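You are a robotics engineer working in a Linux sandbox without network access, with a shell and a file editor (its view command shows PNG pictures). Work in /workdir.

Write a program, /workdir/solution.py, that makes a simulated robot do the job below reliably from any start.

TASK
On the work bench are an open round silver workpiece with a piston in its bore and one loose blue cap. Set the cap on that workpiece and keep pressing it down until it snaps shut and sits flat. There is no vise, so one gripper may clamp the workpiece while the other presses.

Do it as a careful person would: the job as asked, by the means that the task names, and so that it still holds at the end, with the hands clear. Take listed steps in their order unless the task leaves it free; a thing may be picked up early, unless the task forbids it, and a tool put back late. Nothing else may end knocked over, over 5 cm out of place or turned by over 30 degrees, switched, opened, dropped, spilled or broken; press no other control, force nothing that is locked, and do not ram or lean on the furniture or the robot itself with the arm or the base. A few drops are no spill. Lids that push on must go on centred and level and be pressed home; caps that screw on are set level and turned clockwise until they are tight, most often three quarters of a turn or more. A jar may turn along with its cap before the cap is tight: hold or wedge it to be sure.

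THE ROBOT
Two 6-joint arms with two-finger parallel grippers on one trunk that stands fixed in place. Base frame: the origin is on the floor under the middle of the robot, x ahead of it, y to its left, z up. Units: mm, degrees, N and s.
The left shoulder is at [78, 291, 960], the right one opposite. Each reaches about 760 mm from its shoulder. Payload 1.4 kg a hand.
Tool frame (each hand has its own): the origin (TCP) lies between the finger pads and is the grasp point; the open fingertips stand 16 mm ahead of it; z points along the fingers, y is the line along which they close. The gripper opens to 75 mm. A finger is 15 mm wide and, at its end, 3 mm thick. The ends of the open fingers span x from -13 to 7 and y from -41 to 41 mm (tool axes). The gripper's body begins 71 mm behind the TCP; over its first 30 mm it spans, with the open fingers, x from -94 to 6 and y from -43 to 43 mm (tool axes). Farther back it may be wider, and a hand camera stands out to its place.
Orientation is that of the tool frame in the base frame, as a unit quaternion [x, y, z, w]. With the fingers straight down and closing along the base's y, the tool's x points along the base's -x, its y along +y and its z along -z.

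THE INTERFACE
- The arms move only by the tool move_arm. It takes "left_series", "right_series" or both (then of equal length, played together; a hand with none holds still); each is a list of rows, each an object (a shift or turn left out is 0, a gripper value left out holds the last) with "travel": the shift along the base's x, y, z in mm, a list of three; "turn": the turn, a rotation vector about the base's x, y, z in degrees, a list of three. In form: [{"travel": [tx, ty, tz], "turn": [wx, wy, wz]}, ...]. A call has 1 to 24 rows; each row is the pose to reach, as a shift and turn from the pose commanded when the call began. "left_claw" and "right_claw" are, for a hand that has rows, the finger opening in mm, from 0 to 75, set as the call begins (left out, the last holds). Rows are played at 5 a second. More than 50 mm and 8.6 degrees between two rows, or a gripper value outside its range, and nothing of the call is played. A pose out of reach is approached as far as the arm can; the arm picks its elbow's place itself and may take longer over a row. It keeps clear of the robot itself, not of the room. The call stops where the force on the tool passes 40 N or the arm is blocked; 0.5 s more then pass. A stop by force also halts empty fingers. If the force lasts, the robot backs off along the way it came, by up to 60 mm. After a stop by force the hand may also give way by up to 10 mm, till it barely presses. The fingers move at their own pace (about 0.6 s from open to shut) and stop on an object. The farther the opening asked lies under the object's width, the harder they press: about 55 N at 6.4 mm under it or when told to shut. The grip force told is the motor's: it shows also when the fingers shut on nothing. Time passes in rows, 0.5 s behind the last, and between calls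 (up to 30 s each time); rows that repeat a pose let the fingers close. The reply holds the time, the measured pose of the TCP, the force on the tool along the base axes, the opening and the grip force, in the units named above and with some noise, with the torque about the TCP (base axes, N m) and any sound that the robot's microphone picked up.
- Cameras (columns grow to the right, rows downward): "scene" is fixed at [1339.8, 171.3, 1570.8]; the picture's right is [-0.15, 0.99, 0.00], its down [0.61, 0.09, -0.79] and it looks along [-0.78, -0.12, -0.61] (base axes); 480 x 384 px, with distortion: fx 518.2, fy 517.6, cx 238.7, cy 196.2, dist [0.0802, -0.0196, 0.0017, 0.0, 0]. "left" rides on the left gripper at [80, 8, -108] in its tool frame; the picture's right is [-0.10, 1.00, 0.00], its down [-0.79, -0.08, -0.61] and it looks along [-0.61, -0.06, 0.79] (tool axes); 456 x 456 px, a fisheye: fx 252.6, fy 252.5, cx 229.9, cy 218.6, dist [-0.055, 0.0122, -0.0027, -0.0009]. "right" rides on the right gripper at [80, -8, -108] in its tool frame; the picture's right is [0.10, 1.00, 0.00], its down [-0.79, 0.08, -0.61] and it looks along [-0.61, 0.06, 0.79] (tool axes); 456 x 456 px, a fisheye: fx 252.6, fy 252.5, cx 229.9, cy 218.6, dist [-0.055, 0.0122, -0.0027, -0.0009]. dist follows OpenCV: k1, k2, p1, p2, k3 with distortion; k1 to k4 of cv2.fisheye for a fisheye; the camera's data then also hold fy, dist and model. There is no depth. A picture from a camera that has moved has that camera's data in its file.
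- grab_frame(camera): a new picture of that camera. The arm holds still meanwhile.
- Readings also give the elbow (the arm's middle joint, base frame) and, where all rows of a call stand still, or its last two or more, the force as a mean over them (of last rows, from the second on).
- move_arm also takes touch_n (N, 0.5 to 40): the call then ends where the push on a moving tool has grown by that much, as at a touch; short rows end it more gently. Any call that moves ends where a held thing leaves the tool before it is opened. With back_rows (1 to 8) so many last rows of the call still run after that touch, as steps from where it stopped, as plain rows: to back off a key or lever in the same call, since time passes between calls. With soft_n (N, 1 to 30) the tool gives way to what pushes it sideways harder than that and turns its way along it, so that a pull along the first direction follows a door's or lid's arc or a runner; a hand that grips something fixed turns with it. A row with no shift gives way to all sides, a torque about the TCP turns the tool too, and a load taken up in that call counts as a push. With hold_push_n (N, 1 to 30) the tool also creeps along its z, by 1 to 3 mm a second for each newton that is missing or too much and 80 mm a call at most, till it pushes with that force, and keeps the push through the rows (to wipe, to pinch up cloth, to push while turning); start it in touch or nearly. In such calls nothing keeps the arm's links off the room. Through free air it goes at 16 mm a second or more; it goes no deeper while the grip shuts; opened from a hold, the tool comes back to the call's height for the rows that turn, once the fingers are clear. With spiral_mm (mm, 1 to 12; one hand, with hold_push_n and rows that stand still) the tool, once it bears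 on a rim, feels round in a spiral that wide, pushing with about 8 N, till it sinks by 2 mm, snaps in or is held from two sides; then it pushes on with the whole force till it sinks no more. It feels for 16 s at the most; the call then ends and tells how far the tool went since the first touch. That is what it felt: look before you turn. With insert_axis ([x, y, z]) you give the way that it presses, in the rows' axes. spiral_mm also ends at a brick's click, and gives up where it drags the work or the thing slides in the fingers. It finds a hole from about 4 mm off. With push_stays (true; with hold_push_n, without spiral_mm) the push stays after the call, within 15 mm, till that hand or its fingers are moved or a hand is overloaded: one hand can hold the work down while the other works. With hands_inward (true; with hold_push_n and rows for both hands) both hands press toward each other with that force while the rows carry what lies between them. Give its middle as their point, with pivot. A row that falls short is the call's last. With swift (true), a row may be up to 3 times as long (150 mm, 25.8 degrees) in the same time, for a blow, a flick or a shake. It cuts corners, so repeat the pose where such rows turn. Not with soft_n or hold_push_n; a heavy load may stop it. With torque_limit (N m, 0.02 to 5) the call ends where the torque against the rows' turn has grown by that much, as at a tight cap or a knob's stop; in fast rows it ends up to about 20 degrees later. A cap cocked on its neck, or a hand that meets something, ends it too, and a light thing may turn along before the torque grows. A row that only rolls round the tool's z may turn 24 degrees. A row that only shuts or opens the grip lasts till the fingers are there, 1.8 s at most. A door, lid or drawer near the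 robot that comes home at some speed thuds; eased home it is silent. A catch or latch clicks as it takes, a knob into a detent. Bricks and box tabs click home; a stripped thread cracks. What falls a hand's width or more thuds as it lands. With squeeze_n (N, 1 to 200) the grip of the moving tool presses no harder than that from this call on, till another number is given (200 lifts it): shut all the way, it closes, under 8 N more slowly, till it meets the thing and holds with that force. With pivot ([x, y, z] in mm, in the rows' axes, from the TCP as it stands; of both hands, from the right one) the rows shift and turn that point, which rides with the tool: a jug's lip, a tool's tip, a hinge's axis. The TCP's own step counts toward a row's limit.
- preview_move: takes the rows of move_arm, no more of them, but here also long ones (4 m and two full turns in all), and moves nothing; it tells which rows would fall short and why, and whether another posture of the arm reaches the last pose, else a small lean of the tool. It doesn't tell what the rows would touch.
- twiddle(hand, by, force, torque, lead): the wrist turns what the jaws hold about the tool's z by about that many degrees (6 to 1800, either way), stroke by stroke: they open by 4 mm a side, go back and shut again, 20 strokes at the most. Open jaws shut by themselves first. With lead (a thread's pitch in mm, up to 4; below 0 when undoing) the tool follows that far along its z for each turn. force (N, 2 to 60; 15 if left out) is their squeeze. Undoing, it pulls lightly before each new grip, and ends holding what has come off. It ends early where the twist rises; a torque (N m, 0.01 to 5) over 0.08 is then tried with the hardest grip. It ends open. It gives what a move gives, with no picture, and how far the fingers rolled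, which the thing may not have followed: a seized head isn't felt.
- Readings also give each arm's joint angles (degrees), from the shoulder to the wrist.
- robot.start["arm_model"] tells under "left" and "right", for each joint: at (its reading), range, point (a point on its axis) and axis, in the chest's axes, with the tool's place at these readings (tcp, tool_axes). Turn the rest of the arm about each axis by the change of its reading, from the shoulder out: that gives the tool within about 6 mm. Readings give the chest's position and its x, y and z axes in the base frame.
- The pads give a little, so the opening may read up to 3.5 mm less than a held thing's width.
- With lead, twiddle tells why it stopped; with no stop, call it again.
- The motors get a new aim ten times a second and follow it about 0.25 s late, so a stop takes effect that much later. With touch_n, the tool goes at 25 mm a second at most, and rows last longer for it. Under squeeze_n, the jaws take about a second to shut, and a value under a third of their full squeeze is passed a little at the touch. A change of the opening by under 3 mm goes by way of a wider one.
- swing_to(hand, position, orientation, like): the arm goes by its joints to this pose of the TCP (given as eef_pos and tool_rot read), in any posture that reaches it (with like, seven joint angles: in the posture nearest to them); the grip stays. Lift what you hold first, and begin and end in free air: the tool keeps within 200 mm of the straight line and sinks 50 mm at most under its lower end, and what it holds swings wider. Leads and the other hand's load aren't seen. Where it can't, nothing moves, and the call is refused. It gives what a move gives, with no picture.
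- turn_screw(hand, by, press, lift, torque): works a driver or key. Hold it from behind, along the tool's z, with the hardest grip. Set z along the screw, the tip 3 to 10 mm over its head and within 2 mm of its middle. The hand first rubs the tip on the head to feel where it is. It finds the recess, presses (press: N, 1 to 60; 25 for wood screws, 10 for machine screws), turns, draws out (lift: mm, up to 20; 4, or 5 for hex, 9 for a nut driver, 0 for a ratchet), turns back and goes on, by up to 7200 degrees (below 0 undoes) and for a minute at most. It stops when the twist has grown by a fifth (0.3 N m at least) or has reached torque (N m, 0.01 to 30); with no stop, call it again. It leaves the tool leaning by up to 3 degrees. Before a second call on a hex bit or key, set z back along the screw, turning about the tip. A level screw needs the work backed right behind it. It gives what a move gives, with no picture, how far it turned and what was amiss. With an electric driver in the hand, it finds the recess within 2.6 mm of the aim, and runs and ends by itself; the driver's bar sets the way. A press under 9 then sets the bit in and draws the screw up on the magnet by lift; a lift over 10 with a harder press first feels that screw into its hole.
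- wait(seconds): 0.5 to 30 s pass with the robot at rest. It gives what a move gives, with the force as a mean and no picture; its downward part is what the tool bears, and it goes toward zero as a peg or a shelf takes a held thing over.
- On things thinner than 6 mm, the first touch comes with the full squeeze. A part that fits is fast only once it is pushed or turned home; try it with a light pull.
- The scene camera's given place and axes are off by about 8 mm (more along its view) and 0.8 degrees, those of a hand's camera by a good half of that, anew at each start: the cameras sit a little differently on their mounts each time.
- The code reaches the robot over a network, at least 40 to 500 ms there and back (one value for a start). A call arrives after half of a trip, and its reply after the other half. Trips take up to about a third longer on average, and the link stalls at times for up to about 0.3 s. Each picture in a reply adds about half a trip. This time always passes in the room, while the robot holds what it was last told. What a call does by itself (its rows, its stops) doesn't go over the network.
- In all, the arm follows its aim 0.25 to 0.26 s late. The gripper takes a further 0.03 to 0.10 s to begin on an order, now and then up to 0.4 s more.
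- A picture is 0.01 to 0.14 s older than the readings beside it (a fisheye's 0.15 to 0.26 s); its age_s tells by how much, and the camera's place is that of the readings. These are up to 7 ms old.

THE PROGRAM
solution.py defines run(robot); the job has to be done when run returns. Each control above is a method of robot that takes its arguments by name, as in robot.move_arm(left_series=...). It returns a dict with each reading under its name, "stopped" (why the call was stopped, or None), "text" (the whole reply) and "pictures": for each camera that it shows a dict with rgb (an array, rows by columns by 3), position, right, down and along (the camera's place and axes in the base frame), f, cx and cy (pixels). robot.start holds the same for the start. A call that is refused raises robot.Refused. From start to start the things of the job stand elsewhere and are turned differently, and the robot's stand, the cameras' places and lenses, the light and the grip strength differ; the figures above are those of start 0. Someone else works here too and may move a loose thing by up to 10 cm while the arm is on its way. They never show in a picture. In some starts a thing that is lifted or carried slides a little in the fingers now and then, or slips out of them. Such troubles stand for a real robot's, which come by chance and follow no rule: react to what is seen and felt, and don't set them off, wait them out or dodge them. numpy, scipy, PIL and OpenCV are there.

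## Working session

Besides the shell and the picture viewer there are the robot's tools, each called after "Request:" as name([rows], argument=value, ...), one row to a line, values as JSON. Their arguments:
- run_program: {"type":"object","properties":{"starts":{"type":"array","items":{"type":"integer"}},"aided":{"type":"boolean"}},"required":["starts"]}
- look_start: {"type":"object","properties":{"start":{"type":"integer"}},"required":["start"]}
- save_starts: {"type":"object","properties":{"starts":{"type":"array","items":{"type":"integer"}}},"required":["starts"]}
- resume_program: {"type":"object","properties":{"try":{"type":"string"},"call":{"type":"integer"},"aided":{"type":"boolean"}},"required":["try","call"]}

Start 0 reads:
t: 0.0
left_eef_pos: [291.0, 163.6, 986.7]
left_tool_rot: [-0.001, 1.0, -0.002, 0.0]
left_force: [-0.5, 0.3, 0.0]
left_wrist_torque: [0.0, 0.01, 0.03]
left_grip_width: 75.0
left_grasp_force: 0.0
left_joint angles: [26.2, 7.5, 0.0, 95.1, 77.4, 89.8, 26.3]
left_elbow: [106.2, 279.3, 1222.7]
right_eef_pos: [254.8, -94.8, 1001.2]
right_tool_rot: [-0.001, 1.0, 0.003, -0.001]
right_force: [0.7, 0.0, -0.4]
right_wrist_torque: [0.0, 0.0, 0.0]
right_grip_width: 75.2
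right_grasp_force: 0.0
right_joint angles: [40.5, 9.3, 0.0, 89.7, 80.9, 89.6, 40.4]
right_elbow: [109.6, -259.7, 1221.5]
chest position: [0.0, -0.0, 959.8]
chest axes: [[1.0, -0.0002, 0.0], [0.0002, 1.0, 0.0], [0.0, 0.0, 1.0]]
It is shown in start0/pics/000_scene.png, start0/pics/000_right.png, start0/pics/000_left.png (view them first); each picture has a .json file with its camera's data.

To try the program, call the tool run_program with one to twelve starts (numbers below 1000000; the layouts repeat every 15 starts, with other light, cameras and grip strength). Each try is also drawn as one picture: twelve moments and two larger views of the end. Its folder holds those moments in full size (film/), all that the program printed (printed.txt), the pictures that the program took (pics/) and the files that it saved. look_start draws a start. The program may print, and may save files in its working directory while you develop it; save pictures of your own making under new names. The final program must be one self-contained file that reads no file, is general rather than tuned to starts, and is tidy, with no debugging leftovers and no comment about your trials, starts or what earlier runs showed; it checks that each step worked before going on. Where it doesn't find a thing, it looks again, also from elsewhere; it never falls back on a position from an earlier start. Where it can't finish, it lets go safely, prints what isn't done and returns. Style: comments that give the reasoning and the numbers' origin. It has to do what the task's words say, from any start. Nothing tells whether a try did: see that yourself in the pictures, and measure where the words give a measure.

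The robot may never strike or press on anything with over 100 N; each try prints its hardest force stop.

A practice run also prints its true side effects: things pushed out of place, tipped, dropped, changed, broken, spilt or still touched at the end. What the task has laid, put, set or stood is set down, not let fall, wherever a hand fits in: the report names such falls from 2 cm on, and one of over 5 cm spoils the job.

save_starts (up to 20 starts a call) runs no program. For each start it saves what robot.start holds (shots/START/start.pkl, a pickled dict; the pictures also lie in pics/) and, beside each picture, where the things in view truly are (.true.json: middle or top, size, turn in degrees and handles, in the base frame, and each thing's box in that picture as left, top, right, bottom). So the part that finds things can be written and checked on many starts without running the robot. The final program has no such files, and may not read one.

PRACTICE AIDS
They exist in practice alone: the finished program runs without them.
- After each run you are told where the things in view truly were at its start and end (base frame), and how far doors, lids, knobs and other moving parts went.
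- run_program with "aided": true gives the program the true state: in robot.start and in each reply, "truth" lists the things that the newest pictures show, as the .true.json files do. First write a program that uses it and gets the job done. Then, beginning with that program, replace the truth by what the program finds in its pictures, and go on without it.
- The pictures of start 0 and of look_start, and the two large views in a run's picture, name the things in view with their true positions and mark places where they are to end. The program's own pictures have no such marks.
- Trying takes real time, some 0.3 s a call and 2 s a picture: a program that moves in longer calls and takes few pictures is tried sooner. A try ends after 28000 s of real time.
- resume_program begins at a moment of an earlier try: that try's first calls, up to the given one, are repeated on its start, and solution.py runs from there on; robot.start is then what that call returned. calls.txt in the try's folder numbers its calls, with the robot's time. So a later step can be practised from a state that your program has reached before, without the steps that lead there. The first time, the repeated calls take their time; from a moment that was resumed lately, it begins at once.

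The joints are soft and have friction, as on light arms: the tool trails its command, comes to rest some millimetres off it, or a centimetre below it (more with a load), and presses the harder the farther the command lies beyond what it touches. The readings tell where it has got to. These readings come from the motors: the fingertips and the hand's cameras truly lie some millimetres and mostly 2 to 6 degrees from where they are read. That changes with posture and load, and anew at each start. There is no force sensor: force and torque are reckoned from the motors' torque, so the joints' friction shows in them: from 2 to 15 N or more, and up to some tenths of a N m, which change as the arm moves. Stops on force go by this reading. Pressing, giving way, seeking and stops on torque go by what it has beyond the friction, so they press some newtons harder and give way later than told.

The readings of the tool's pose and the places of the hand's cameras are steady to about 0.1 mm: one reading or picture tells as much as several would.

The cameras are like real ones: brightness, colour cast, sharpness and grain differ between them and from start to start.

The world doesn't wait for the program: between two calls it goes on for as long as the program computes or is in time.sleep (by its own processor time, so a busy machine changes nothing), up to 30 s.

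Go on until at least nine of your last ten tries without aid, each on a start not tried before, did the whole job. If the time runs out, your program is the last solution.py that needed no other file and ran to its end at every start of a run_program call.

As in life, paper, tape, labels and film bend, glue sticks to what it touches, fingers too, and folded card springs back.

```bash
cd /workdir; ls -laR . | head -50; cat start0/pics/*.json; nproc; python3 -c "import cv2, scipy, numpy; print(cv2.__version__, scipy.__version__, numpy.__version__)"
```

```text
.:
total 16
drwxr-xr-x  4 agent agent 4096 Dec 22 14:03 .
drwxr-xr-x 22 root  root  4096 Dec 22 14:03 ..
drwxr-xr-x  2 agent agent 4096 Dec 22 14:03 pics
drwxr-xr-x  3 agent agent 4096 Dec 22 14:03 start0

./pics:
total 8
drwxr-xr-x 2 agent agent 4096 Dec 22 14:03 .
drwxr-xr-x 4 agent agent 4096 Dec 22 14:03 ..

./start0:
total 12
drwxr-xr-x 3 agent agent 4096 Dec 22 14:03 .
drwxr-xr-x 4 agent agent 4096 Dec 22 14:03 ..
drwxr-xr-x 2 agent agent 4096 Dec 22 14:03 pics

./start0/pics:
total 724
drwxr-xr-x 2 agent agent   4096 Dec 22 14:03 .
drwxr-xr-x 3 agent agent   4096 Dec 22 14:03 ..
-rw-r--r-- 1 agent agent    274 Jan  1  1970 000_left.json
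-rw-r--r-- 1 agent agent 243480 Jan  1  1970 000_left.png
-rw-r--r-- 1 agent agent    274 Jan  1  1970 000_right.json
-rw-r--r-- 1 agent agent 250969 Jan  1  1970 000_right.png
-rw-r--r-- 1 agent agent    271 Jan  1  1970 000_scene.json
-rw-r--r-- 1 agent agent 218500 Jan  1  1970 000_scene.png
{"position": [211.8, 171.8, 1094.4], "right": [0.0967, 0.9953, -0.004], "down": [0.7876, -0.0741, 0.6117], "along": [0.6086, -0.0623, -0.7911], "f": 252.6, "cx": 229.9, "cy": 218.6, "fy": 252.5, "dist": [-0.055, 0.0122, -0.0027, -0.0009], "model": "fisheye", "age_s": 0.205}{"position": [176.1, -104.1, 1108.9], "right": [-0.0989, 0.9951, 0.0067], "down": [0.7884, 0.0742, 0.6106], "along": [0.6071, 0.0657, -0.7919], "f": 252.6, "cx": 229.9, "cy": 218.6, "fy": 252.5, "dist": [-0.055, 0.0122, -0.0027, -0.0009], "model": "fisheye", "age_s": 0.165}{"position": [1339.8, 171.3, 1570.8], "right": [-0.1507, 0.9886, 0.0], "down": [0.6067, 0.0925, -0.7895], "along": [-0.7805, -0.119, -0.6137], "f": 518.2, "cx": 238.7, "cy": 196.2, "fy": 517.6, "dist": [0.0802, -0.0196, 0.0017, 0.0, 0], "model": "radial", "age_s": 0.048}2
4.12.0 1.16.1 2.3.5
```

View /workdir/start0/pics/000_scene.png

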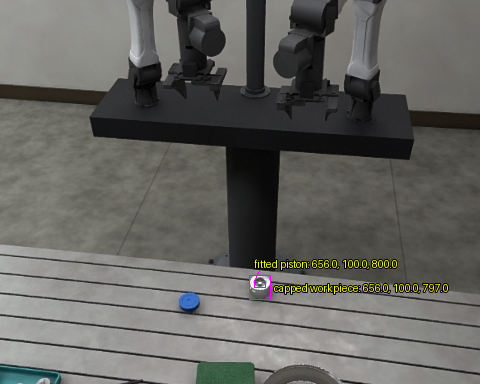

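View /workdir/start0/pics/000_right.png

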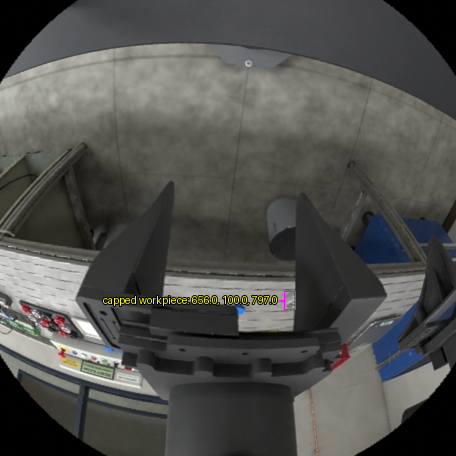

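View /workdir/start0/pics/000_left.png

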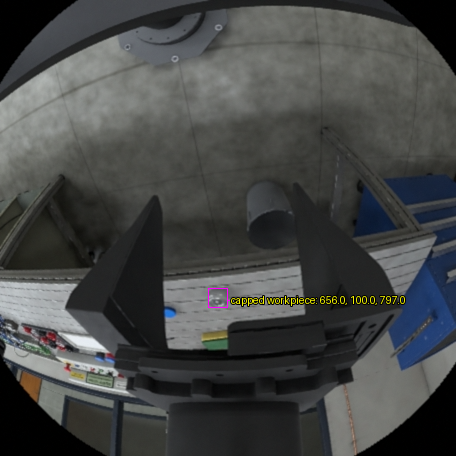

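Request:
save_starts(starts=[0,1,2,3,4,5,6,7,8,9,10,11,12,13,14,15,16,17,18,19])

```text
shots/0: start.pkl, pics/000_scene.true.json, pics/000_right.true.json, pics/000_left.true.json
shots/1: start.pkl, pics/000_scene.true.json, pics/000_right.true.json, pics/000_left.true.json
shots/2: start.pkl, pics/000_scene.true.json, pics/000_right.true.json, pics/000_left.true.json
shots/3: start.pkl, pics/000_scene.true.json, pics/000_right.true.json, pics/000_left.true.json
shots/4: start.pkl, pics/000_scene.true.json, pics/000_right.true.json, pics/000_left.true.json
shots/5: start.pkl, pics/000_scene.true.json, pics/000_right.true.json, pics/000_left.true.json
shots/6: start.pkl, pics/000_scene.true.json, pics/000_right.true.json, pics/000_left.true.json
shots/7: start.pkl, pics/000_scene.true.json, pics/000_right.true.json, pics/000_left.true.json
shots/8: start.pkl, pics/000_scene.true.json, pics/000_right.true.json, pics/000_left.true.json
shots/9: start.pkl, pics/000_scene.true.json, pics/000_right.true.json, pics/000_left.true.json
shots/10: start.pkl, pics/000_scene.true.json, pics/000_right.true.json, pics/000_left.true.json
shots/11: start.pkl, pics/000_scene.true.json, pics/000_right.true.json, pics/000_left.true.json
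shots/12: start.pkl, pics/000_scene.true.json, pics/000_right.true.json, pics/000_left.true.json
shots/13: start.pkl, pics/000_scene.true.json, pics/000_right.true.json, pics/000_left.true.json
shots/14: start.pkl, pics/000_scene.true.json, pics/000_right.true.json, pics/000_left.true.json
shots/15: start.pkl, pics/000_scene.true.json, pics/000_right.true.json, pics/000_left.true.json
shots/16: start.pkl, pics/000_scene.true.json, pics/000_right.true.json, pics/000_left.true.json
shots/17: start.pkl, pics/000_scene.true.json, pics/000_right.true.json, pics/000_left.true.json
shots/18: start.pkl, pics/000_scene.true.json, pics/000_right.true.json, pics/000_left.true.json
shots/19: start.pkl, pics/000_scene.true.json, pics/000_right.true.json, pics/000_left.true.json
```

```bash
cd /workdir; for i in 0 1; do for c in scene left right; do echo $i $c; cat shots/$i/pics/000_$c.true.json; echo; done; done; python3 -c "
import pickle
d=pickle.load(open('shots/0/start.pkl','rb'))
for k,v in d.items():
    if k=='pictures':
        for c,p in v.items(): print(c,{a:(b.shape if a=='rgb' else b) for a,b in p.items()})
    else: print(k,':',v)
"
```

```text
0 scene
{"time_s": 0.0, "things": [{"name": "capped workpiece", "centre": [656.0, 100.0, 797.0], "size": [40.0, 40.0, 25.0], "yaw": -90.0, "tilt": 0, "foot_top_z": [785.0, 810.0], "box": [249, 275, 270, 299]}, {"name": "fitted piston", "centre": [656.0, 100.0, 800.0], "size": [24.0, 24.0, 18.0], "yaw": -170.0, "tilt": 0, "foot_top_z": [791.0, 809.0], "box": [254, 281, 265, 287]}]}
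0 left
{"time_s": 0.0, "things": [{"name": "capped workpiece", "centre": [656.0, 100.0, 797.0], "size": [40.0, 40.0, 25.0], "yaw": -90.0, "tilt": 0, "foot_top_z": [785.0, 810.0], "box": [208, 288, 227, 307]}, {"name": "fitted piston", "centre": [656.0, 100.0, 800.0], "size": [24.0, 24.0, 18.0], "yaw": -170.0, "tilt": 0, "foot_top_z": [791.0, 809.0]}]}
0 right
{"time_s": 0.0, "things": [{"name": "capped workpiece", "centre": [656.0, 100.0, 797.0], "size": [40.0, 40.0, 25.0], "yaw": -90.0, "tilt": 0, "foot_top_z": [785.0, 810.0], "box": [284, 291, 295, 309]}, {"name": "fitted piston", "centre": [656.0, 100.0, 800.0], "size": [24.0, 24.0, 18.0], "yaw": -170.0, "tilt": 0, "foot_top_z": [791.0, 809.0]}]}
1 scene
{"time_s": 0.0, "things": [{"name": "capped workpiece", "centre": [700.0, 78.0, 797.0], "size": [40.0, 40.0, 25.0], "yaw": -90.0, "tilt": 0, "foot_top_z": [785.0, 810.0], "box": [237, 331, 265, 364]}, {"name": "fitted piston", "centre": [700.0, 78.0, 800.0], "size": [24.0, 24.0, 18.0], "yaw": -170.0, "tilt": 0, "foot_top_z": [791.0, 809.0], "box": [243, 340, 259, 352]}]}
1 left
{"time_s": 0.0, "things": [{"name": "capped workpiece", "centre": [700.0, 78.0, 797.0], "size": [40.0, 40.0, 25.0], "yaw": -90.0, "tilt": 0, "foot_top_z": [785.0, 810.0], "box": [219, 293, 238, 311]}, {"name": "fitted piston", "centre": [700.0, 78.0, 800.0], "size": [24.0, 24.0, 18.0], "yaw": -170.0, "tilt": 0, "foot_top_z": [791.0, 809.0]}]}
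1 right
{"time_s": 0.0, "things": [{"name": "capped workpiece", "centre": [700.0, 78.0, 797.0], "size": [40.0, 40.0, 25.0], "yaw": -90.0, "tilt": 0, "foot_top_z": [785.0, 810.0], "box": [275, 304, 289, 321]}, {"name": "fitted piston", "centre": [700.0, 78.0, 800.0], "size": [24.0, 24.0, 18.0], "yaw": -170.0, "tilt": 0, "foot_top_z": [791.0, 809.0]}]}
stopped : None
text : t: 0.0
left_eef_pos: [291.0, 163.6, 986.7]
left_tool_rot: [-0.001, 1.0, -0.002, 0.0]
left_force: [-0.5, 0.3, 0.0]
left_wrist_torque: [0.0, 0.01, 0.03]
left_grip_width: 75.0
left_grasp_force: 0.0
left_joint angles: [26.2, 7.5, 0.0, 95.1, 77.4, 89.8, 26.3]
left_elbow: [106.2, 279.3, 1222.7]
right_eef_pos: [254.8, -94.8, 1001.2]
right_tool_rot: [-0.001, 1.0, 0.003, -0.001]
right_force: [0.7, 0.0, -0.4]
right_wrist_torque: [0.0, 0.0, 0.0]
right_grip_width: 75.2
right_grasp_force: 0.0
right_joint angles: [40.5, 9.3, 0.0, 89.7, 80.9, 89.6, 40.4]
right_elbow: [109.6, -259.7, 1221.5]
chest position: [0.0, -0.0, 959.8]
chest axes: [[1.0, -0.0002, 0.0], [0.0002, 1.0, 0.0], [0.0, 0.0, 1.0]]
t : 0.0
left_eef_pos : [291.0, 163.6, 986.7]
left_tool_rot : [-0.001, 1.0, -0.002, 0.0]
left_force : [-0.5, 0.3, 0.0]
left_wrist_torque : [0.0, 0.01, 0.03]
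left_grip_width : 75.0
left_grasp_force : 0.0
left_joint angles : [26.2, 7.5, 0.0, 95.1, 77.4, 89.8, 26.3]
left_elbow : [106.2, 279.3, 1222.7]
right_eef_pos : [254.8, -94.8, 1001.2]
right_tool_rot : [-0.001, 1.0, 0.003, -0.001]
right_force : [0.7, 0.0, -0.4]
right_wrist_torque : [0.0, 0.0, 0.0]
right_grip_width : 75.2
right_grasp_force : 0.0
right_joint angles : [40.5, 9.3, 0.0, 89.7, 80.9, 89.6, 40.4]
right_elbow : [109.6, -259.7, 1221.5]
chest position : [0.0, -0.0, 959.8]
chest axes : [[1.0, -0.0002, 0.0], [0.0002, 1.0, 0.0], [0.0, 0.0, 1.0]]
scene {'position': array([1339.8,  171.3, 1570.8]), 'right': array([-0.1507,  0.9886,  0.    ]), 'down': array([ 0.6067,  0.0925, -0.7895]), 'along': array([-0.7805, -0.119 , -0.6137]), 'f': 518.2, 'cx': 238.7, 'cy': 196.2, 'fy': 517.6, 'dist': array([ 0.0802, -0.0196,  0.0017,  0.    ,  0.    ]), 'model': 'radial', 'age_s': 0.048, 'rgb': (384, 480, 3)}
right {'position': array([ 176.1, -104.1, 1108.9]), 'right': array([-0.0989,  0.9951,  0.0067]), 'down': array([0.7884, 0.0742, 0.6106]), 'along': array([ 0.6071,  0.0657, -0.7919]), 'f': 252.6, 'cx': 229.9, 'cy': 218.6, 'fy': 252.5, 'dist': array([-0.055 ,  0.0122, -0.0027, -0.0009]), 'model': 'fisheye', 'age_s': 0.165, 'rgb': (456, 456, 3)}
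left {'position': array([ 211.8,  171.8, 1094.4]), 'right': array([ 0.0967,  0.9953, -0.004 ]), 'down': array([ 0.7876, -0.0741,  0.6117]), 'along': array([ 0.6086, -0.0623, -0.7911]), 'f': 252.6, 'cx': 229.9, 'cy': 218.6, 'fy': 252.5, 'dist': array([-0.055 ,  0.0122, -0.0027, -0.0009]), 'model': 'fisheye', 'age_s': 0.205, 'rgb': (456, 456, 3)}
arm_model : {'left': {'at': [26.25, 7.5, 0.0, 95.07, 77.36, 89.76, 26.35], 'range': [[-148.0, 173.0], [-88.0, 118.0], [0.0, 0.0], [2.0, 175.0], [-88.0, 88.0], [2.0, 178.0], [-118.0, 118.0]], 'point': [[60.0, 300.0, -40.9], [77.9, 291.1, 0.0], [77.9, 291.1, 0.0], [108.8, 275.9, 261.7], [335.0, 164.4, 267.0], [370.5, 146.9, 193.0], [335.1, 164.2, 157.7]], 'axis': [[0.0, 0.0, -1.0], [0.4423, 0.8969, 0.0], [0.0, 0.0, 0.0], [0.4423, 0.8969, 0.0], [0.4423, 0.8969, 0.0], [0.8969, -0.4423, 0.0012], [0.0008, 0.0042, 1.0]], 'slides': [False, False, False, False, False, False, False], 'tcp': [291.0, 163.6, 26.7], 'tool_axes': [[-1.0, -0.0017, 0.0008], [-0.0017, 1.0, -0.0042], [-0.0008, -0.0042, -1.0]]}, 'right': {'at': [40.5, 9.33, 0.0, 89.68, 80.87, 89.64, 40.38], 'range': [[-148.0, 173.0], [-88.0, 118.0], [0.0, 0.0], [2.0, 175.0], [-88.0, 88.0], [2.0, 178.0], [-118.0, 118.0]], 'point': [[60.0, -300.0, -40.9], [75.2, -287.0, 0.0], [75.2, -287.0, 0.0], [107.7, -259.2, 260.5], [298.9, -95.9, 281.4], [329.0, -70.2, 207.5], [298.9, -95.6, 172.1]], 'axis': [[0.0, 0.0, 1.0], [-0.6495, 0.7604, 0.0], [0.0, 0.0, 0.0], [-0.6495, 0.7604, 0.0], [-0.6495, 0.7604, 0.0], [-0.7604, -0.6495, -0.0023], [-0.0024, 0.0063, -1.0]], 'slides': [False, False, False, False, False, False, False], 'tcp': [254.6, -94.9, 41.2], 'tool_axes': [[-1.0, -0.0022, 0.0024], [-0.0022, 1.0, 0.0063], [-0.0024, 0.0063, -1.0]]}}
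```

```bash
cd /workdir; mkdir -p work; python3 -c "
from PIL import Image
W=Image.new('RGB',(480*4,384*4))
for i in range(16):
    W.paste(Image.open(f'shots/{i}/pics/000_scene.png'),((i%4)*480,(i//4)*384))
W.save('work/scenes.png')
"
```

```text
(no output)
```

View /workdir/work/scenes.png

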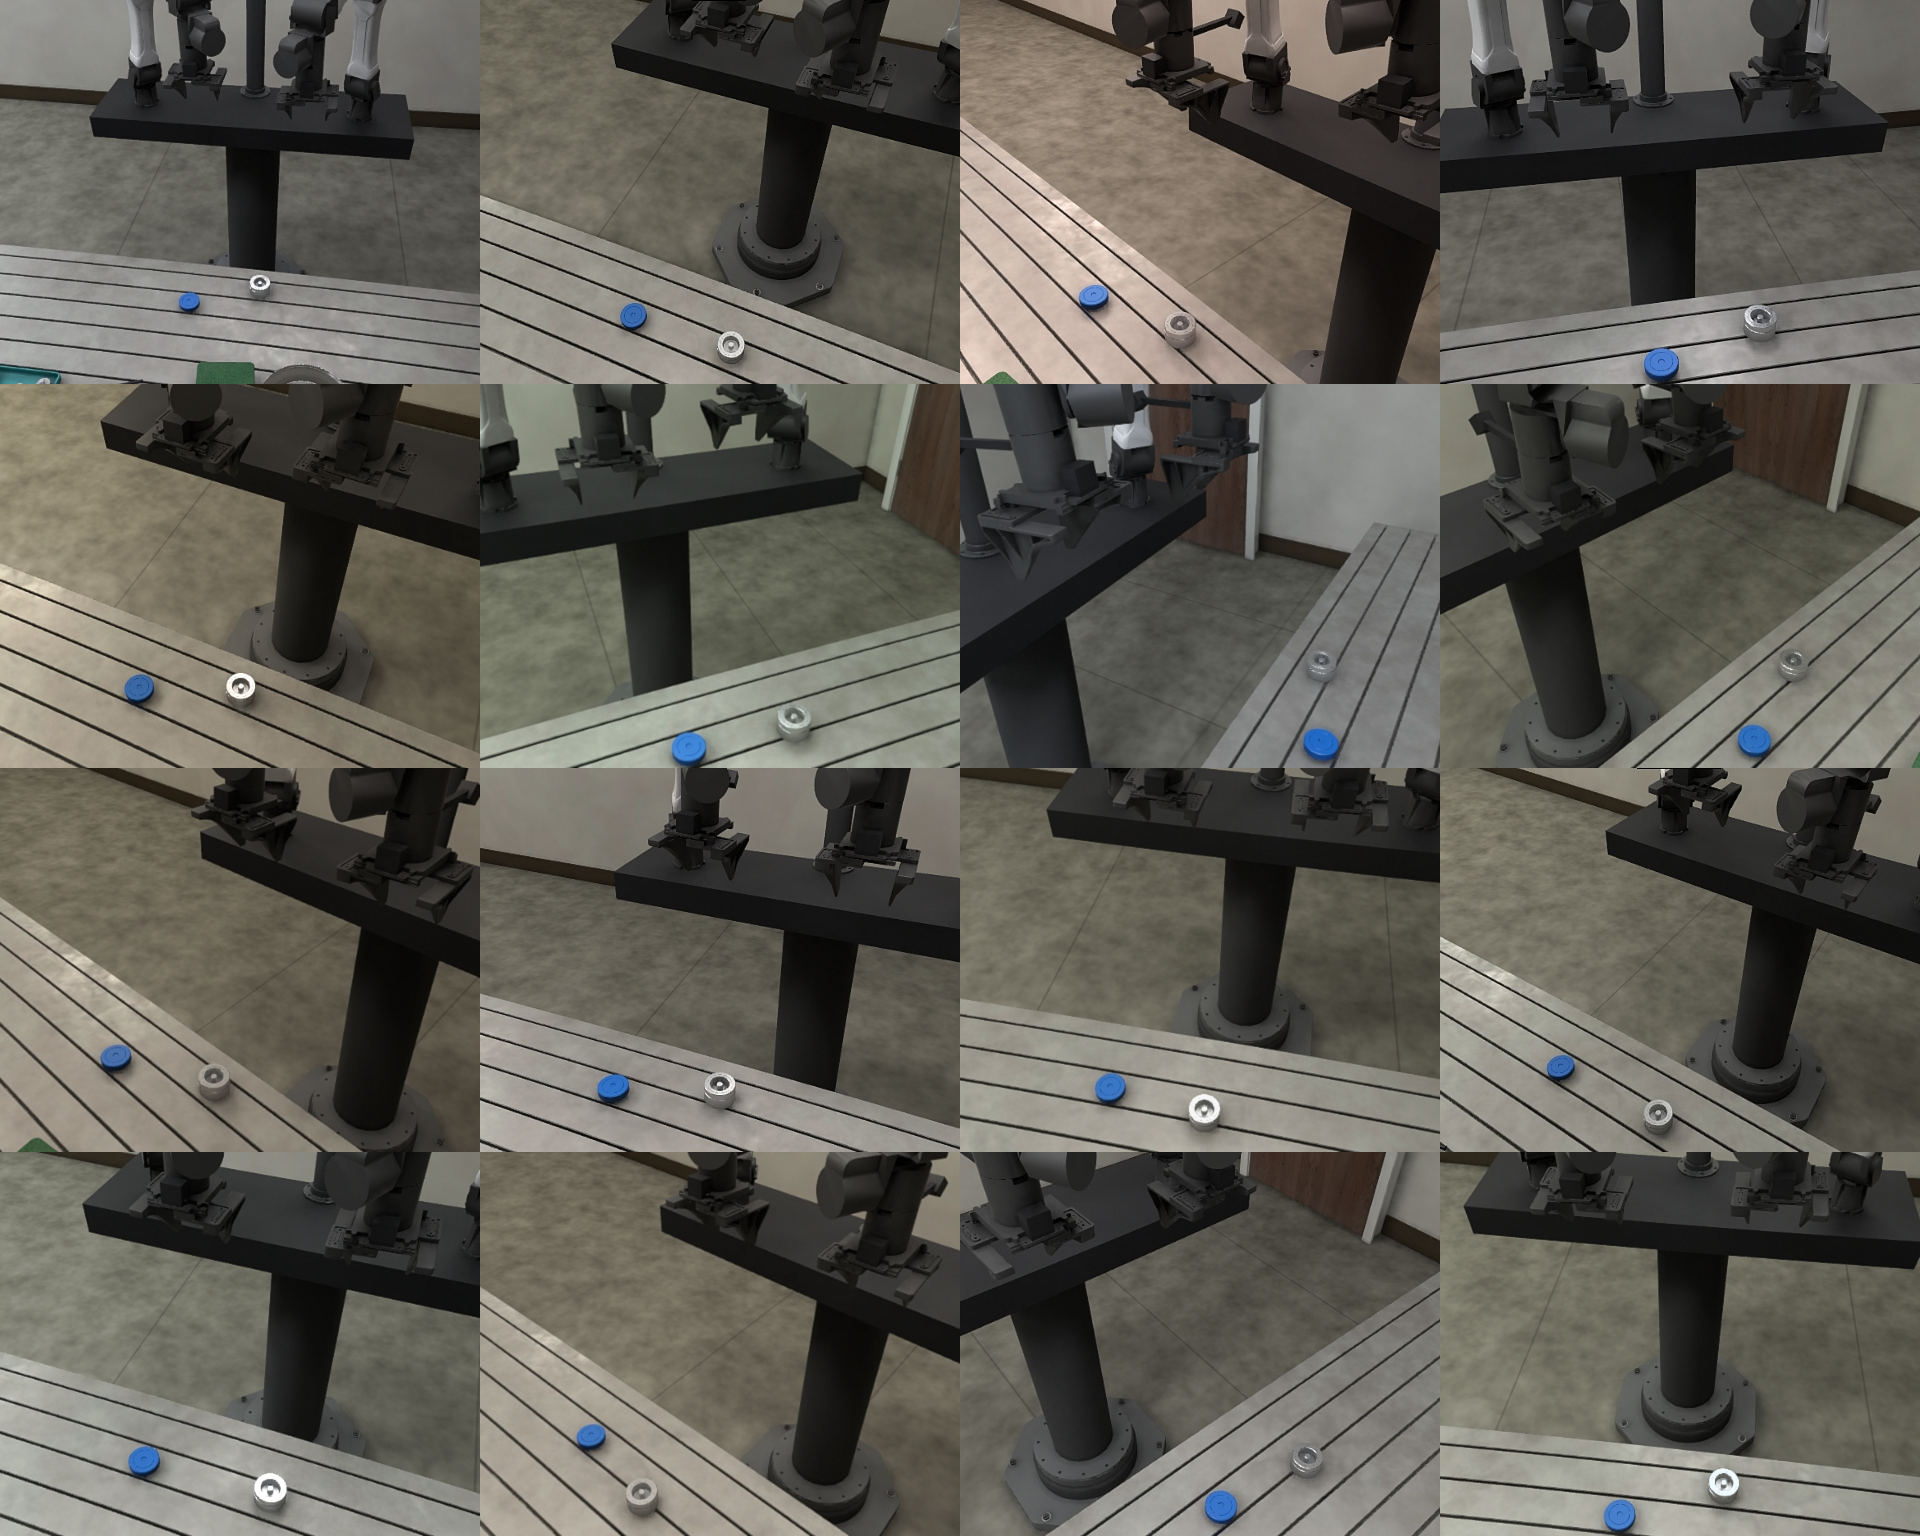

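```bash
cd /workdir; python3 -c "
import pickle,json,numpy as np
from PIL import Image
W=Image.new('RGB',(400*4,260*5))
for i in range(20):
    d=pickle.load(open(f'shots/{i}/start.pkl','rb'))
    t=json.load(open(f'shots/{i}/pics/000_scene.true.json'))['things']
    p=d['pictures']['scene']
    print(i,[(x['name'][:8],x['centre'],x['size'],x['yaw']) for x in t], p['position'],p['f'], d['left_eef_pos'], d['right_eef_pos'], d['chest position'])
    b=t[0]['box']; cx=(b[0]+b[2])//2; cy=(b[1]+b[3])//2
    W.paste(Image.fromarray(p['rgb']).crop((cx-40,cy-26,cx+40,cy+26)).resize((400,260),Image.BICUBIC),((i%4)*400,(i//4)*260))
W.save('work/wp.png')
"
```

```text
0 [('capped w', [656.0, 100.0, 797.0], [40.0, 40.0, 25.0], -90.0), ('fitted p', [656.0, 100.0, 800.0], [24.0, 24.0, 18.0], -170.0)] [1339.8  171.3 1570.8] 518.2 [291.0, 163.6, 986.7] [254.8, -94.8, 1001.2] [0.0, -0.0, 959.8]
1 [('capped w', [700.0, 78.0, 797.0], [40.0, 40.0, 25.0], -90.0), ('fitted p', [700.0, 78.0, 800.0], [24.0, 24.0, 18.0], -170.0)] [ 957.3  168.5 1474.2] 465.0 [311.4, 117.4, 990.7] [255.5, -91.7, 1001.5] [-0.0, -0.0, 960.0]
2 [('capped w', [564.0, 0.0, 797.0], [40.0, 40.0, 25.0], -90.0), ('cap', [610.0, -130.0, 791.0], [40.0, 40.0, 13.0], -90.0), ('fitted p', [564.0, 0.0, 800.0], [24.0, 24.0, 18.0], -170.0)] [ 859.7  358.8 1306.9] 518.2 [253.7, 101.7, 1007.3] [335.0, -208.3, 966.5] [-0.2, -0.0, 960.1]
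3 [('capped w', [573.0, 50.0, 797.0], [40.0, 40.0, 25.0], -90.0), ('fitted p', [573.0, 50.0, 800.0], [24.0, 24.0, 18.0], -170.0), ('cap', [610.0, -80.0, 791.0], [40.0, 40.0, 13.0], -90.0)] [1019.3 -120.9 1280. ] 518.2 [304.2, 140.2, 966.4] [300.4, -145.6, 966.3] [-0.1, -0.0, 960.1]
4 [('capped w', [556.0, 50.0, 797.0], [40.0, 40.0, 25.0], -90.0), ('fitted p', [556.0, 50.0, 800.0], [24.0, 24.0, 18.0], -170.0), ('cap', [610.0, -80.0, 791.0], [40.0, 40.0, 13.0], -90.0)] [ 865.2  172.1 1443.7] 518.2 [312.4, 113.7, 992.2] [310.4, -117.4, 966.6] [0.1, 0.1, 960.0]
5 [('capped w', [672.0, 0.0, 797.0], [40.0, 40.0, 25.0], -90.0), ('cap', [660.0, -130.0, 791.0], [40.0, 40.0, 13.0], -90.0), ('fitted p', [672.0, 0.0, 800.0], [24.0, 24.0, 18.0], -170.0)] [1035.8 -246.3 1303.1] 518.2 [257.7, 88.4, 1012.7] [302.9, -137.1, 966.6] [-0.1, -0.1, 960.1]
6 [('capped w', [566.0, 50.0, 797.0], [40.0, 40.0, 25.0], -90.0), ('fitted p', [566.0, 50.0, 800.0], [24.0, 24.0, 18.0], -170.0), ('cap', [610.0, -80.0, 791.0], [40.0, 40.0, 13.0], -90.0)] [ 716.3 -525.4 1280.3] 518.2 [304.7, 134.6, 989.1] [288.4, -164.7, 1004.9] [-0.2, -0.1, 960.0]
7 [('capped w', [621.0, 50.0, 797.0], [40.0, 40.0, 25.0], -90.0), ('fitted p', [621.0, 50.0, 800.0], [24.0, 24.0, 18.0], -170.0), ('cap', [660.0, -80.0, 791.0], [40.0, 40.0, 13.0], -90.0)] [ 870.9 -395.3 1348.8] 518.2 [305.2, 131.5, 967.0] [310.4, -122.3, 967.7] [-0.2, 0.0, 960.2]
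8 [('capped w', [603.0, 50.0, 797.0], [40.0, 40.0, 25.0], -90.0), ('fitted p', [603.0, 50.0, 800.0], [24.0, 24.0, 18.0], -170.0), ('cap', [660.0, -80.0, 791.0], [40.0, 40.0, 13.0], -90.0)] [ 898.4  376.7 1332.3] 518.2 [307.6, 126.6, 967.0] [303.1, -136.4, 966.4] [-0.1, -0.1, 960.0]
9 [('capped w', [617.0, 0.0, 797.0], [40.0, 40.0, 25.0], -90.0), ('fitted p', [617.0, 0.0, 800.0], [24.0, 24.0, 18.0], -170.0), ('cap', [660.0, -130.0, 791.0], [40.0, 40.0, 13.0], -90.0)] [1060.   177.7 1281.4] 518.2 [314.9, 114.7, 966.0] [302.7, -141.0, 966.6] [0.1, 0.0, 960.0]
10 [('capped w', [723.0, 0.0, 797.0], [40.0, 40.0, 25.0], -90.0), ('cap', [710.0, -130.0, 791.0], [40.0, 40.0, 13.0], -90.0)] [1043.4   58.  1419.3] 518.2 [313.5, 110.3, 987.5] [303.8, -134.5, 966.7] [-0.2, 0.0, 960.0]
11 [('capped w', [700.0, 92.0, 797.0], [40.0, 40.0, 25.0], -90.0), ('fitted p', [700.0, 92.0, 800.0], [24.0, 24.0, 18.0], -170.0)] [ 986.9  291.6 1397.5] 473.6 [297.1, 152.0, 966.3] [251.4, -103.5, 1023.6] [0.1, -0.1, 959.9]
12 [('capped w', [600.0, 89.0, 797.0], [40.0, 40.0, 25.0], -90.0), ('cap', [610.0, -80.0, 791.0], [40.0, 40.0, 13.0], -90.0), ('fitted p', [600.0, 89.0, 800.0], [24.0, 24.0, 18.0], -170.0)] [ 939.3  167.4 1390.5] 518.2 [303.3, 139.7, 967.0] [314.0, -113.8, 966.7] [0.0, 0.2, 960.0]
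13 [('capped w', [683.0, 50.0, 797.0], [40.0, 40.0, 25.0], -90.0), ('cap', [660.0, -80.0, 791.0], [40.0, 40.0, 13.0], -90.0), ('fitted p', [683.0, 50.0, 800.0], [24.0, 24.0, 18.0], -170.0)] [ 916.5  366.9 1374.6] 518.2 [296.9, 151.1, 966.2] [308.1, -119.4, 967.3] [0.2, 0.1, 960.0]
14 [('capped w', [683.0, 50.0, 797.0], [40.0, 40.0, 25.0], -90.0), ('cap', [660.0, -80.0, 791.0], [40.0, 40.0, 13.0], -90.0), ('fitted p', [683.0, 50.0, 800.0], [24.0, 24.0, 18.0], -170.0)] [ 894.9 -320.  1409.8] 518.2 [305.3, 132.4, 967.0] [308.6, -125.5, 996.9] [-0.2, -0.1, 960.0]
15 [('capped w', [656.0, 100.0, 797.0], [40.0, 40.0, 25.0], -90.0), ('fitted p', [656.0, 100.0, 800.0], [24.0, 24.0, 18.0], -170.0)] [ 985.3   78.2 1443.4] 518.2 [302.3, 142.2, 988.0] [303.1, -136.8, 966.2] [-0.2, -0.0, 960.1]
16 [('capped w', [700.0, 78.0, 797.0], [40.0, 40.0, 25.0], -90.0), ('cap', [710.0, -80.0, 791.0], [40.0, 40.0, 13.0], -90.0)] [1434.4  224.5 1617.8] 518.2 [262.3, 462.5, 964.2] [315.4, -105.6, 966.8] [0.1, 0.0, 959.8]
17 [('capped w', [564.0, 0.0, 797.0], [40.0, 40.0, 25.0], -90.0), ('fitted p', [564.0, 0.0, 800.0], [24.0, 24.0, 18.0], -170.0), ('cap', [610.0, -130.0, 791.0], [40.0, 40.0, 13.0], -90.0)] [ 959.1   61.6 1403.6] 518.2 [311.9, 117.0, 968.9] [298.0, -148.3, 966.5] [-0.0, 0.3, 960.1]
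18 [('capped w', [573.0, 50.0, 797.0], [40.0, 40.0, 25.0], -90.0), ('fitted p', [573.0, 50.0, 800.0], [24.0, 24.0, 18.0], -170.0), ('cap', [610.0, -80.0, 791.0], [40.0, 40.0, 13.0], -90.0)] [ 953.   162.2 1373.9] 518.2 [301.3, 139.9, 966.6] [313.6, -110.9, 966.8] [-0.1, -0.1, 959.9]
19 [('capped w', [556.0, 50.0, 797.0], [40.0, 40.0, 25.0], -90.0), ('fitted p', [556.0, 50.0, 800.0], [24.0, 24.0, 18.0], -170.0), ('cap', [610.0, -80.0, 791.0], [40.0, 40.0, 13.0], -90.0)] [ 927.   -77.9 1412.4] 518.2 [249.6, 109.2, 1017.0] [246.2, -113.5, 1020.4] [0.0, -0.0, 959.9]
```

View /workdir/work/wp.png

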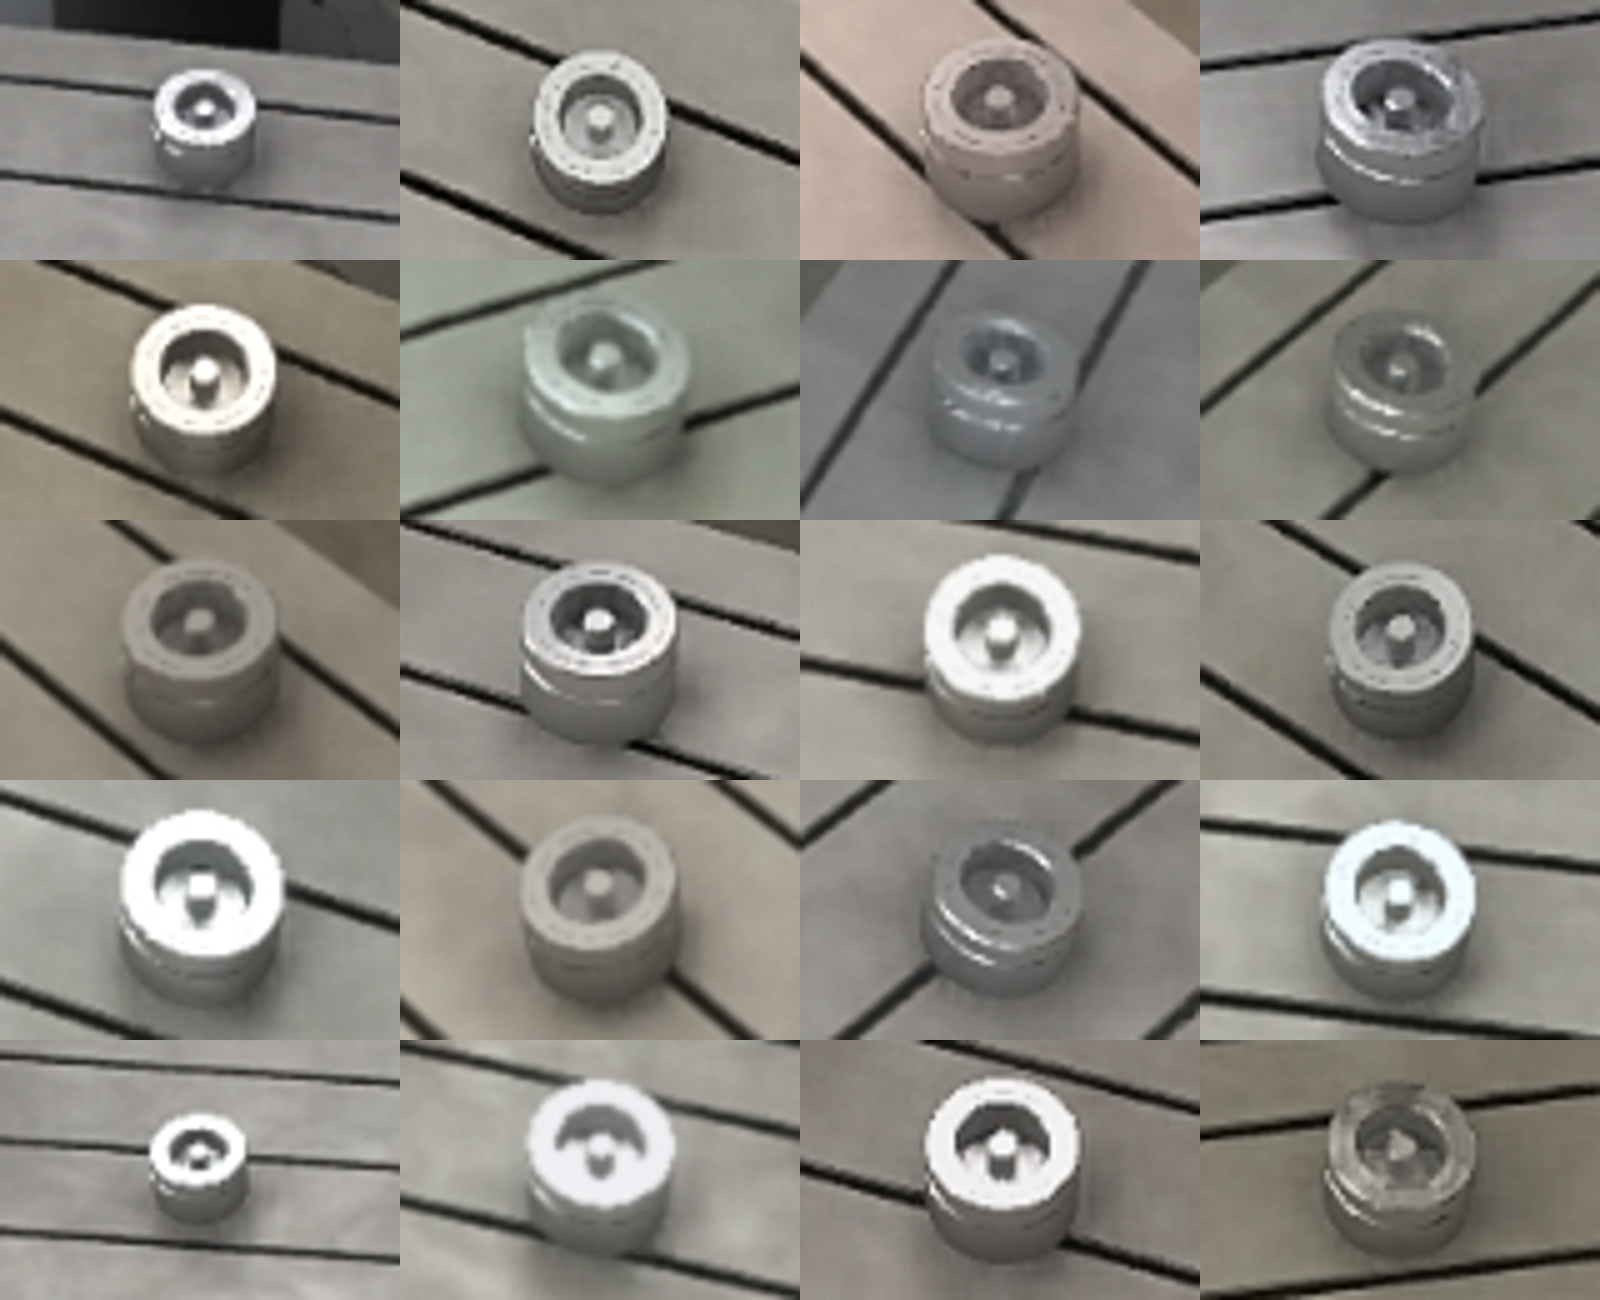

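Request:
look_start(start=3)

```text
t: 0.0
left_eef_pos: [304.2, 140.2, 966.4]
left_tool_rot: [-0.001, 1.0, 0.004, 0.002]
left_force: [-0.8, -0.2, 0.9]
left_wrist_torque: [0.0, -0.04, -0.02]
left_grip_width: 75.1
left_grasp_force: 0.0
left_joint angles: [29.2, 12.6, 0.0, 93.6, 73.8, 90.4, 29.3]
left_elbow: [128.7, 261.0, 1217.9]
right_eef_pos: [300.4, -145.6, 966.3]
right_tool_rot: [0.001, 1.0, 0.002, -0.001]
right_force: [0.6, 0.2, -0.9]
right_wrist_torque: [0.06, 0.02, -0.02]
right_grip_width: 74.9
right_grasp_force: 0.1
right_joint angles: [28.3, 11.2, 0.0, 95.4, 73.3, 89.7, 28.4]
right_elbow: [120.9, -265.9, 1220.4]
chest position: [-0.1, -0.0, 960.1]
chest axes: [[1.0, -0.0002, 0.0], [0.0002, 1.0, 0.0], [0.0, 0.0, 1.0]]
pictures: runs/002_start3/pics/000_scene.png, runs/002_start3/pics/000_right.png, runs/002_start3/pics/000_left.png
```

View /workdir/runs/002_start3/pics/000_scene.png

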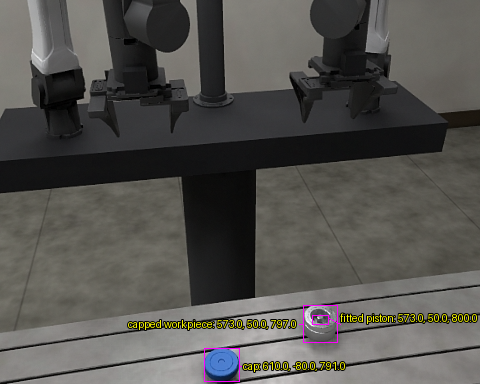

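```bash
cd /workdir; cat > work/kin.py <<'E'
import numpy as np, pickle
from scipy.spatial.transform import Rotation as Rot
from scipy.optimize import least_squares
class Arm:
    def __init__(s,start,side):
        m=start['arm_model'][side]
        s.at=np.array(m['at']); s.rng=np.array(m['range']); s.pt=np.array(m['point']); s.ax=np.array(m['axis'])
        s.tcp=np.array(m['tcp']); s.R=np.array(m['tool_axes']).T
        s.c=np.array(start['chest position']); s.C=np.array(start['chest axes']).T
        s.idx=[0,1,3,4,5,6]
    def fk(s,q):
        R=np.eye(3); t=np.zeros(3)
        for i in s.idx:
            Ri=Rot.from_rotvec(s.ax[i]/np.linalg.norm(s.ax[i])*np.radians(q[i]-s.at[i])).as_matrix()
            t=t+R@(s.pt[i]-Ri@s.pt[i]); R=R@Ri
        return s.c+s.C@(R@s.tcp+t), s.C@R@s.R
    def ik(s,p,R,q0=None):
        q0=s.at.copy() if q0 is None else np.array(q0,float)
        def f(x):
            q=q0.copy(); q[s.idx]=x
            pp,RR=s.fk(q)
            return np.r_[pp-p, 300*Rot.from_matrix(RR@R.T).as_rotvec()]
        r=least_squares(f,np.clip(q0[s.idx],s.rng[s.idx,0]+.01,s.rng[s.idx,1]-.01),bounds=(s.rng[s.idx,0],s.rng[s.idx,1]))
        q=q0.copy(); q[s.idx]=r.x
        return q,np.linalg.norm(r.fun)
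def ori(yaw,pitch,roll=0):
    D=np.diag([-1.,1,-1])
    return Rot.from_euler('z',yaw,degrees=True).as_matrix()@Rot.from_euler('y',-pitch,degrees=True).as_matrix()@D@Rot.from_euler('z',roll,degrees=True).as_matrix()
E
python3 -c "
import sys; sys.path.insert(0,'work')
from kin import *
np.set_printoptions(precision=1,suppress=True,linewidth=150)
d=pickle.load(open('shots/0/start.pkl','rb'))
for side,sg in (('right',-1),('left',1)):
  a=Arm(d,side)
  for P in [(610,-80,802),(660,-80,802),(710,-80,802),(710,-130,802),(556,50,825),(600,89,825),(656,100,825),(683,50,825),(700,92,825),(723,0,825)]:
    yaw=np.degrees(np.arctan2(P[1]-sg*300,P[0]-60))
    ok=[]
    for pit in range(0,95,3):
        q,e=a.ik(np.array(P,float),ori(yaw,pit))
        if e<0.5: ok.append((pit,q))
    print(side,P,'r=%.0f'%np.hypot(P[1]-sg*300,P[0]-60),'yaw %.0f'%yaw,[o[0] for o in ok][:1],[o[0] for o in ok][-1:], ok[0][1] if ok else None)
"
```

```text
right (610, -80, 802) r=592 yaw 22 [27] [93] [21.8 71.5  0.  33.9 47.6 90.   0. ]
right (660, -80, 802) r=639 yaw 20 [39] [93] [20.1 72.   0.  37.5 31.6 90.   0. ]
right (710, -80, 802) r=686 yaw 19 [51] [93] [18.7 76.8  0.  34.3 17.8 90.   0. ]
right (710, -130, 802) r=672 yaw 15 [45] [93] [14.7 81.2  0.  22.  31.8 90.   0. ]
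right (556, 50, 825) r=607 yaw 35 [30] [93] [35.2 74.   0.  24.6 51.4 90.   0. ]
right (600, 89, 825) r=666 yaw 36 [45] [93] [35.8 74.6  0.  30.  30.4 90.   0. ]
right (656, 100, 825) r=718 yaw 34 [60] [93] [33.9 80.4  0.  28.1 11.6 90.   0. ]
right (683, 50, 825) r=715 yaw 29 [60] [93] [29.3 78.   0.  32.9  9.1 90.   0. ]
right (700, 92, 825) r=751 yaw 31 [72] [93] [31.5 90.1  0.  17.9  0.1 90.   0. ]
right (723, 0, 825) r=728 yaw 24 [63] [93] [24.4 83.   0.  25.   9.  90.   0. ]
left (610, -80, 802) r=669 yaw -35 [45] [93] [34.6 77.5  0.  29.4 28.1 90.   0. ]
left (660, -80, 802) r=710 yaw -32 [57] [93] [32.3 82.3  0.  27.3 13.4 90.   0. ]
left (710, -80, 802) r=753 yaw -30 [75] [93] [30.3 91.9  0.  22.  -8.9 90.   0. ]
left (710, -130, 802) r=779 yaw -33 [] [] None
left (556, 50, 825) r=555 yaw -27 [18] [90] [26.7 73.1  0.  23.7 65.2 90.   0. ]
left (600, 89, 825) r=580 yaw -21 [24] [93] [21.3 71.7  0.  27.5 56.7 90.   0. ]
left (656, 100, 825) r=629 yaw -19 [36] [93] [18.5 71.7  0.  31.4 40.9 90.   0. ]
left (683, 50, 825) r=671 yaw -22 [45] [93] [21.9 82.6  0.  13.8 38.5 90.   0. ]
left (700, 92, 825) r=673 yaw -18 [48] [93] [18.  72.8  0.  35.3 23.8 90.   0. ]
left (723, 0, 825) r=728 yaw -24 [63] [93] [24.3 82.9  0.  25.2  8.9 90.   0. ]
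```

```bash
cd /workdir; cat > work/base0.py <<'E'
import numpy as np, pickle, cv2
from scipy.spatial.transform import Rotation as Rot
np.set_printoptions(precision=1,suppress=True,linewidth=170)
def ori(yaw,pitch,roll=0):
    D=np.diag([-1.,1,-1])
    return Rot.from_euler('z',yaw,degrees=True).as_matrix()@Rot.from_euler('y',-pitch,degrees=True).as_matrix()@D@Rot.from_euler('z',roll,degrees=True).as_matrix()
class Rig:
    def __init__(s,robot):
        s.r=robot; s.last=robot.start; s.log=[]
        s.cmd={h:(np.array(s.last[h+'_eef_pos']),Rot.from_quat(s.last[h+'_tool_rot']).as_matrix()) for h in ('left','right')}
    def pose(s,h): return np.array(s.last[h+'_eef_pos']),Rot.from_quat(s.last[h+'_tool_rot']).as_matrix()
    def go(s,goals,claw={},step=40,hold=1,**kw):
        n=1
        for h,(p,R) in goals.items():
            p0,R0=s.cmd[h]
            n=max(n,int(np.ceil(np.linalg.norm(p-p0)/step)),int(np.ceil(np.degrees(Rot.from_matrix(R@R0.T).magnitude())/7)))
        a={}
        for h,(p,R) in goals.items():
            p0,R0=s.cmd[h]; w=Rot.from_matrix(R@R0.T).as_rotvec(degrees=True)
            a[h+'_series']=[{'travel':((p-p0)*min(1,k/n)).tolist(),'turn':(w*min(1,k/n)).tolist()} for k in range(1,n+1+hold)]
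            if h in claw: a[h+'_claw']=claw[h]
            s.cmd[h]=(np.array(p,float),R)
        s.last=s.r.move_arm(**a,**kw)
        for h in goals:
            p,R=s.pose(h)
            print('t',s.last['t'],h,'cmd',s.cmd[h][0],'err',p-s.cmd[h][0],'rerr',Rot.from_matrix(R@s.cmd[h][1].T).as_rotvec(degrees=True),'F',s.last[h+'_force'],'w',s.last[h+'_grip_width'],s.last[h+'_grasp_force'],'q',s.last[h+'_joint angles'],s.last['stopped'])
        return s.last
    def grab(s,c):
        r=s.r.grab_frame(camera=c); s.log.append(r); return r
    def save(s):
        pickle.dump(s.log,open('log.pkl','wb'))
def truth(r,name):
    for t in r.get('truth',[]):
        if t['name']==name: return np.array(t['centre'])
E
cat work/base0.py > solution.py; cat >> solution.py <<'E'
def run(robot):
    g=Rig(robot)
    print(robot.start['truth'])
    cap=truth(robot.start,'cap'); wp=truth(robot.start,'capped workpiece')
    yr=np.degrees(np.arctan2(cap[1]+300,cap[0]-60)); yl=np.degrees(np.arctan2(wp[1]-300,wp[0]-60))
    Rr=ori(yr,40); Rl=ori(yl,40)
    r=g.go({'right':(cap-Rr[:,2]*60+[0,0,50],Rr),'left':(wp-Rl[:,2]*60+[0,0,50],Rl)})
    print(r['text']); print(r.keys(), r['pictures'].keys())
    for c in ('scene','left','right'): r=g.grab(c)
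    print(r['text']); print(r.keys(), r['truth'])
    r=g.go({'right':(cap-Rr[:,2]*40+[0,0,20],Rr),'left':(wp-Rl[:,2]*50+[0,0,20],Rl)})
    for c in ('scene','left','right'): r=g.grab(c)
    r=g.go({'right':(cap+[0,0,30],Rr),'left':(wp+[0,0,30],Rl)})
    for c in ('scene','left','right'): r=g.grab(c)
    g.save()
E
```

```text
(no output)
```

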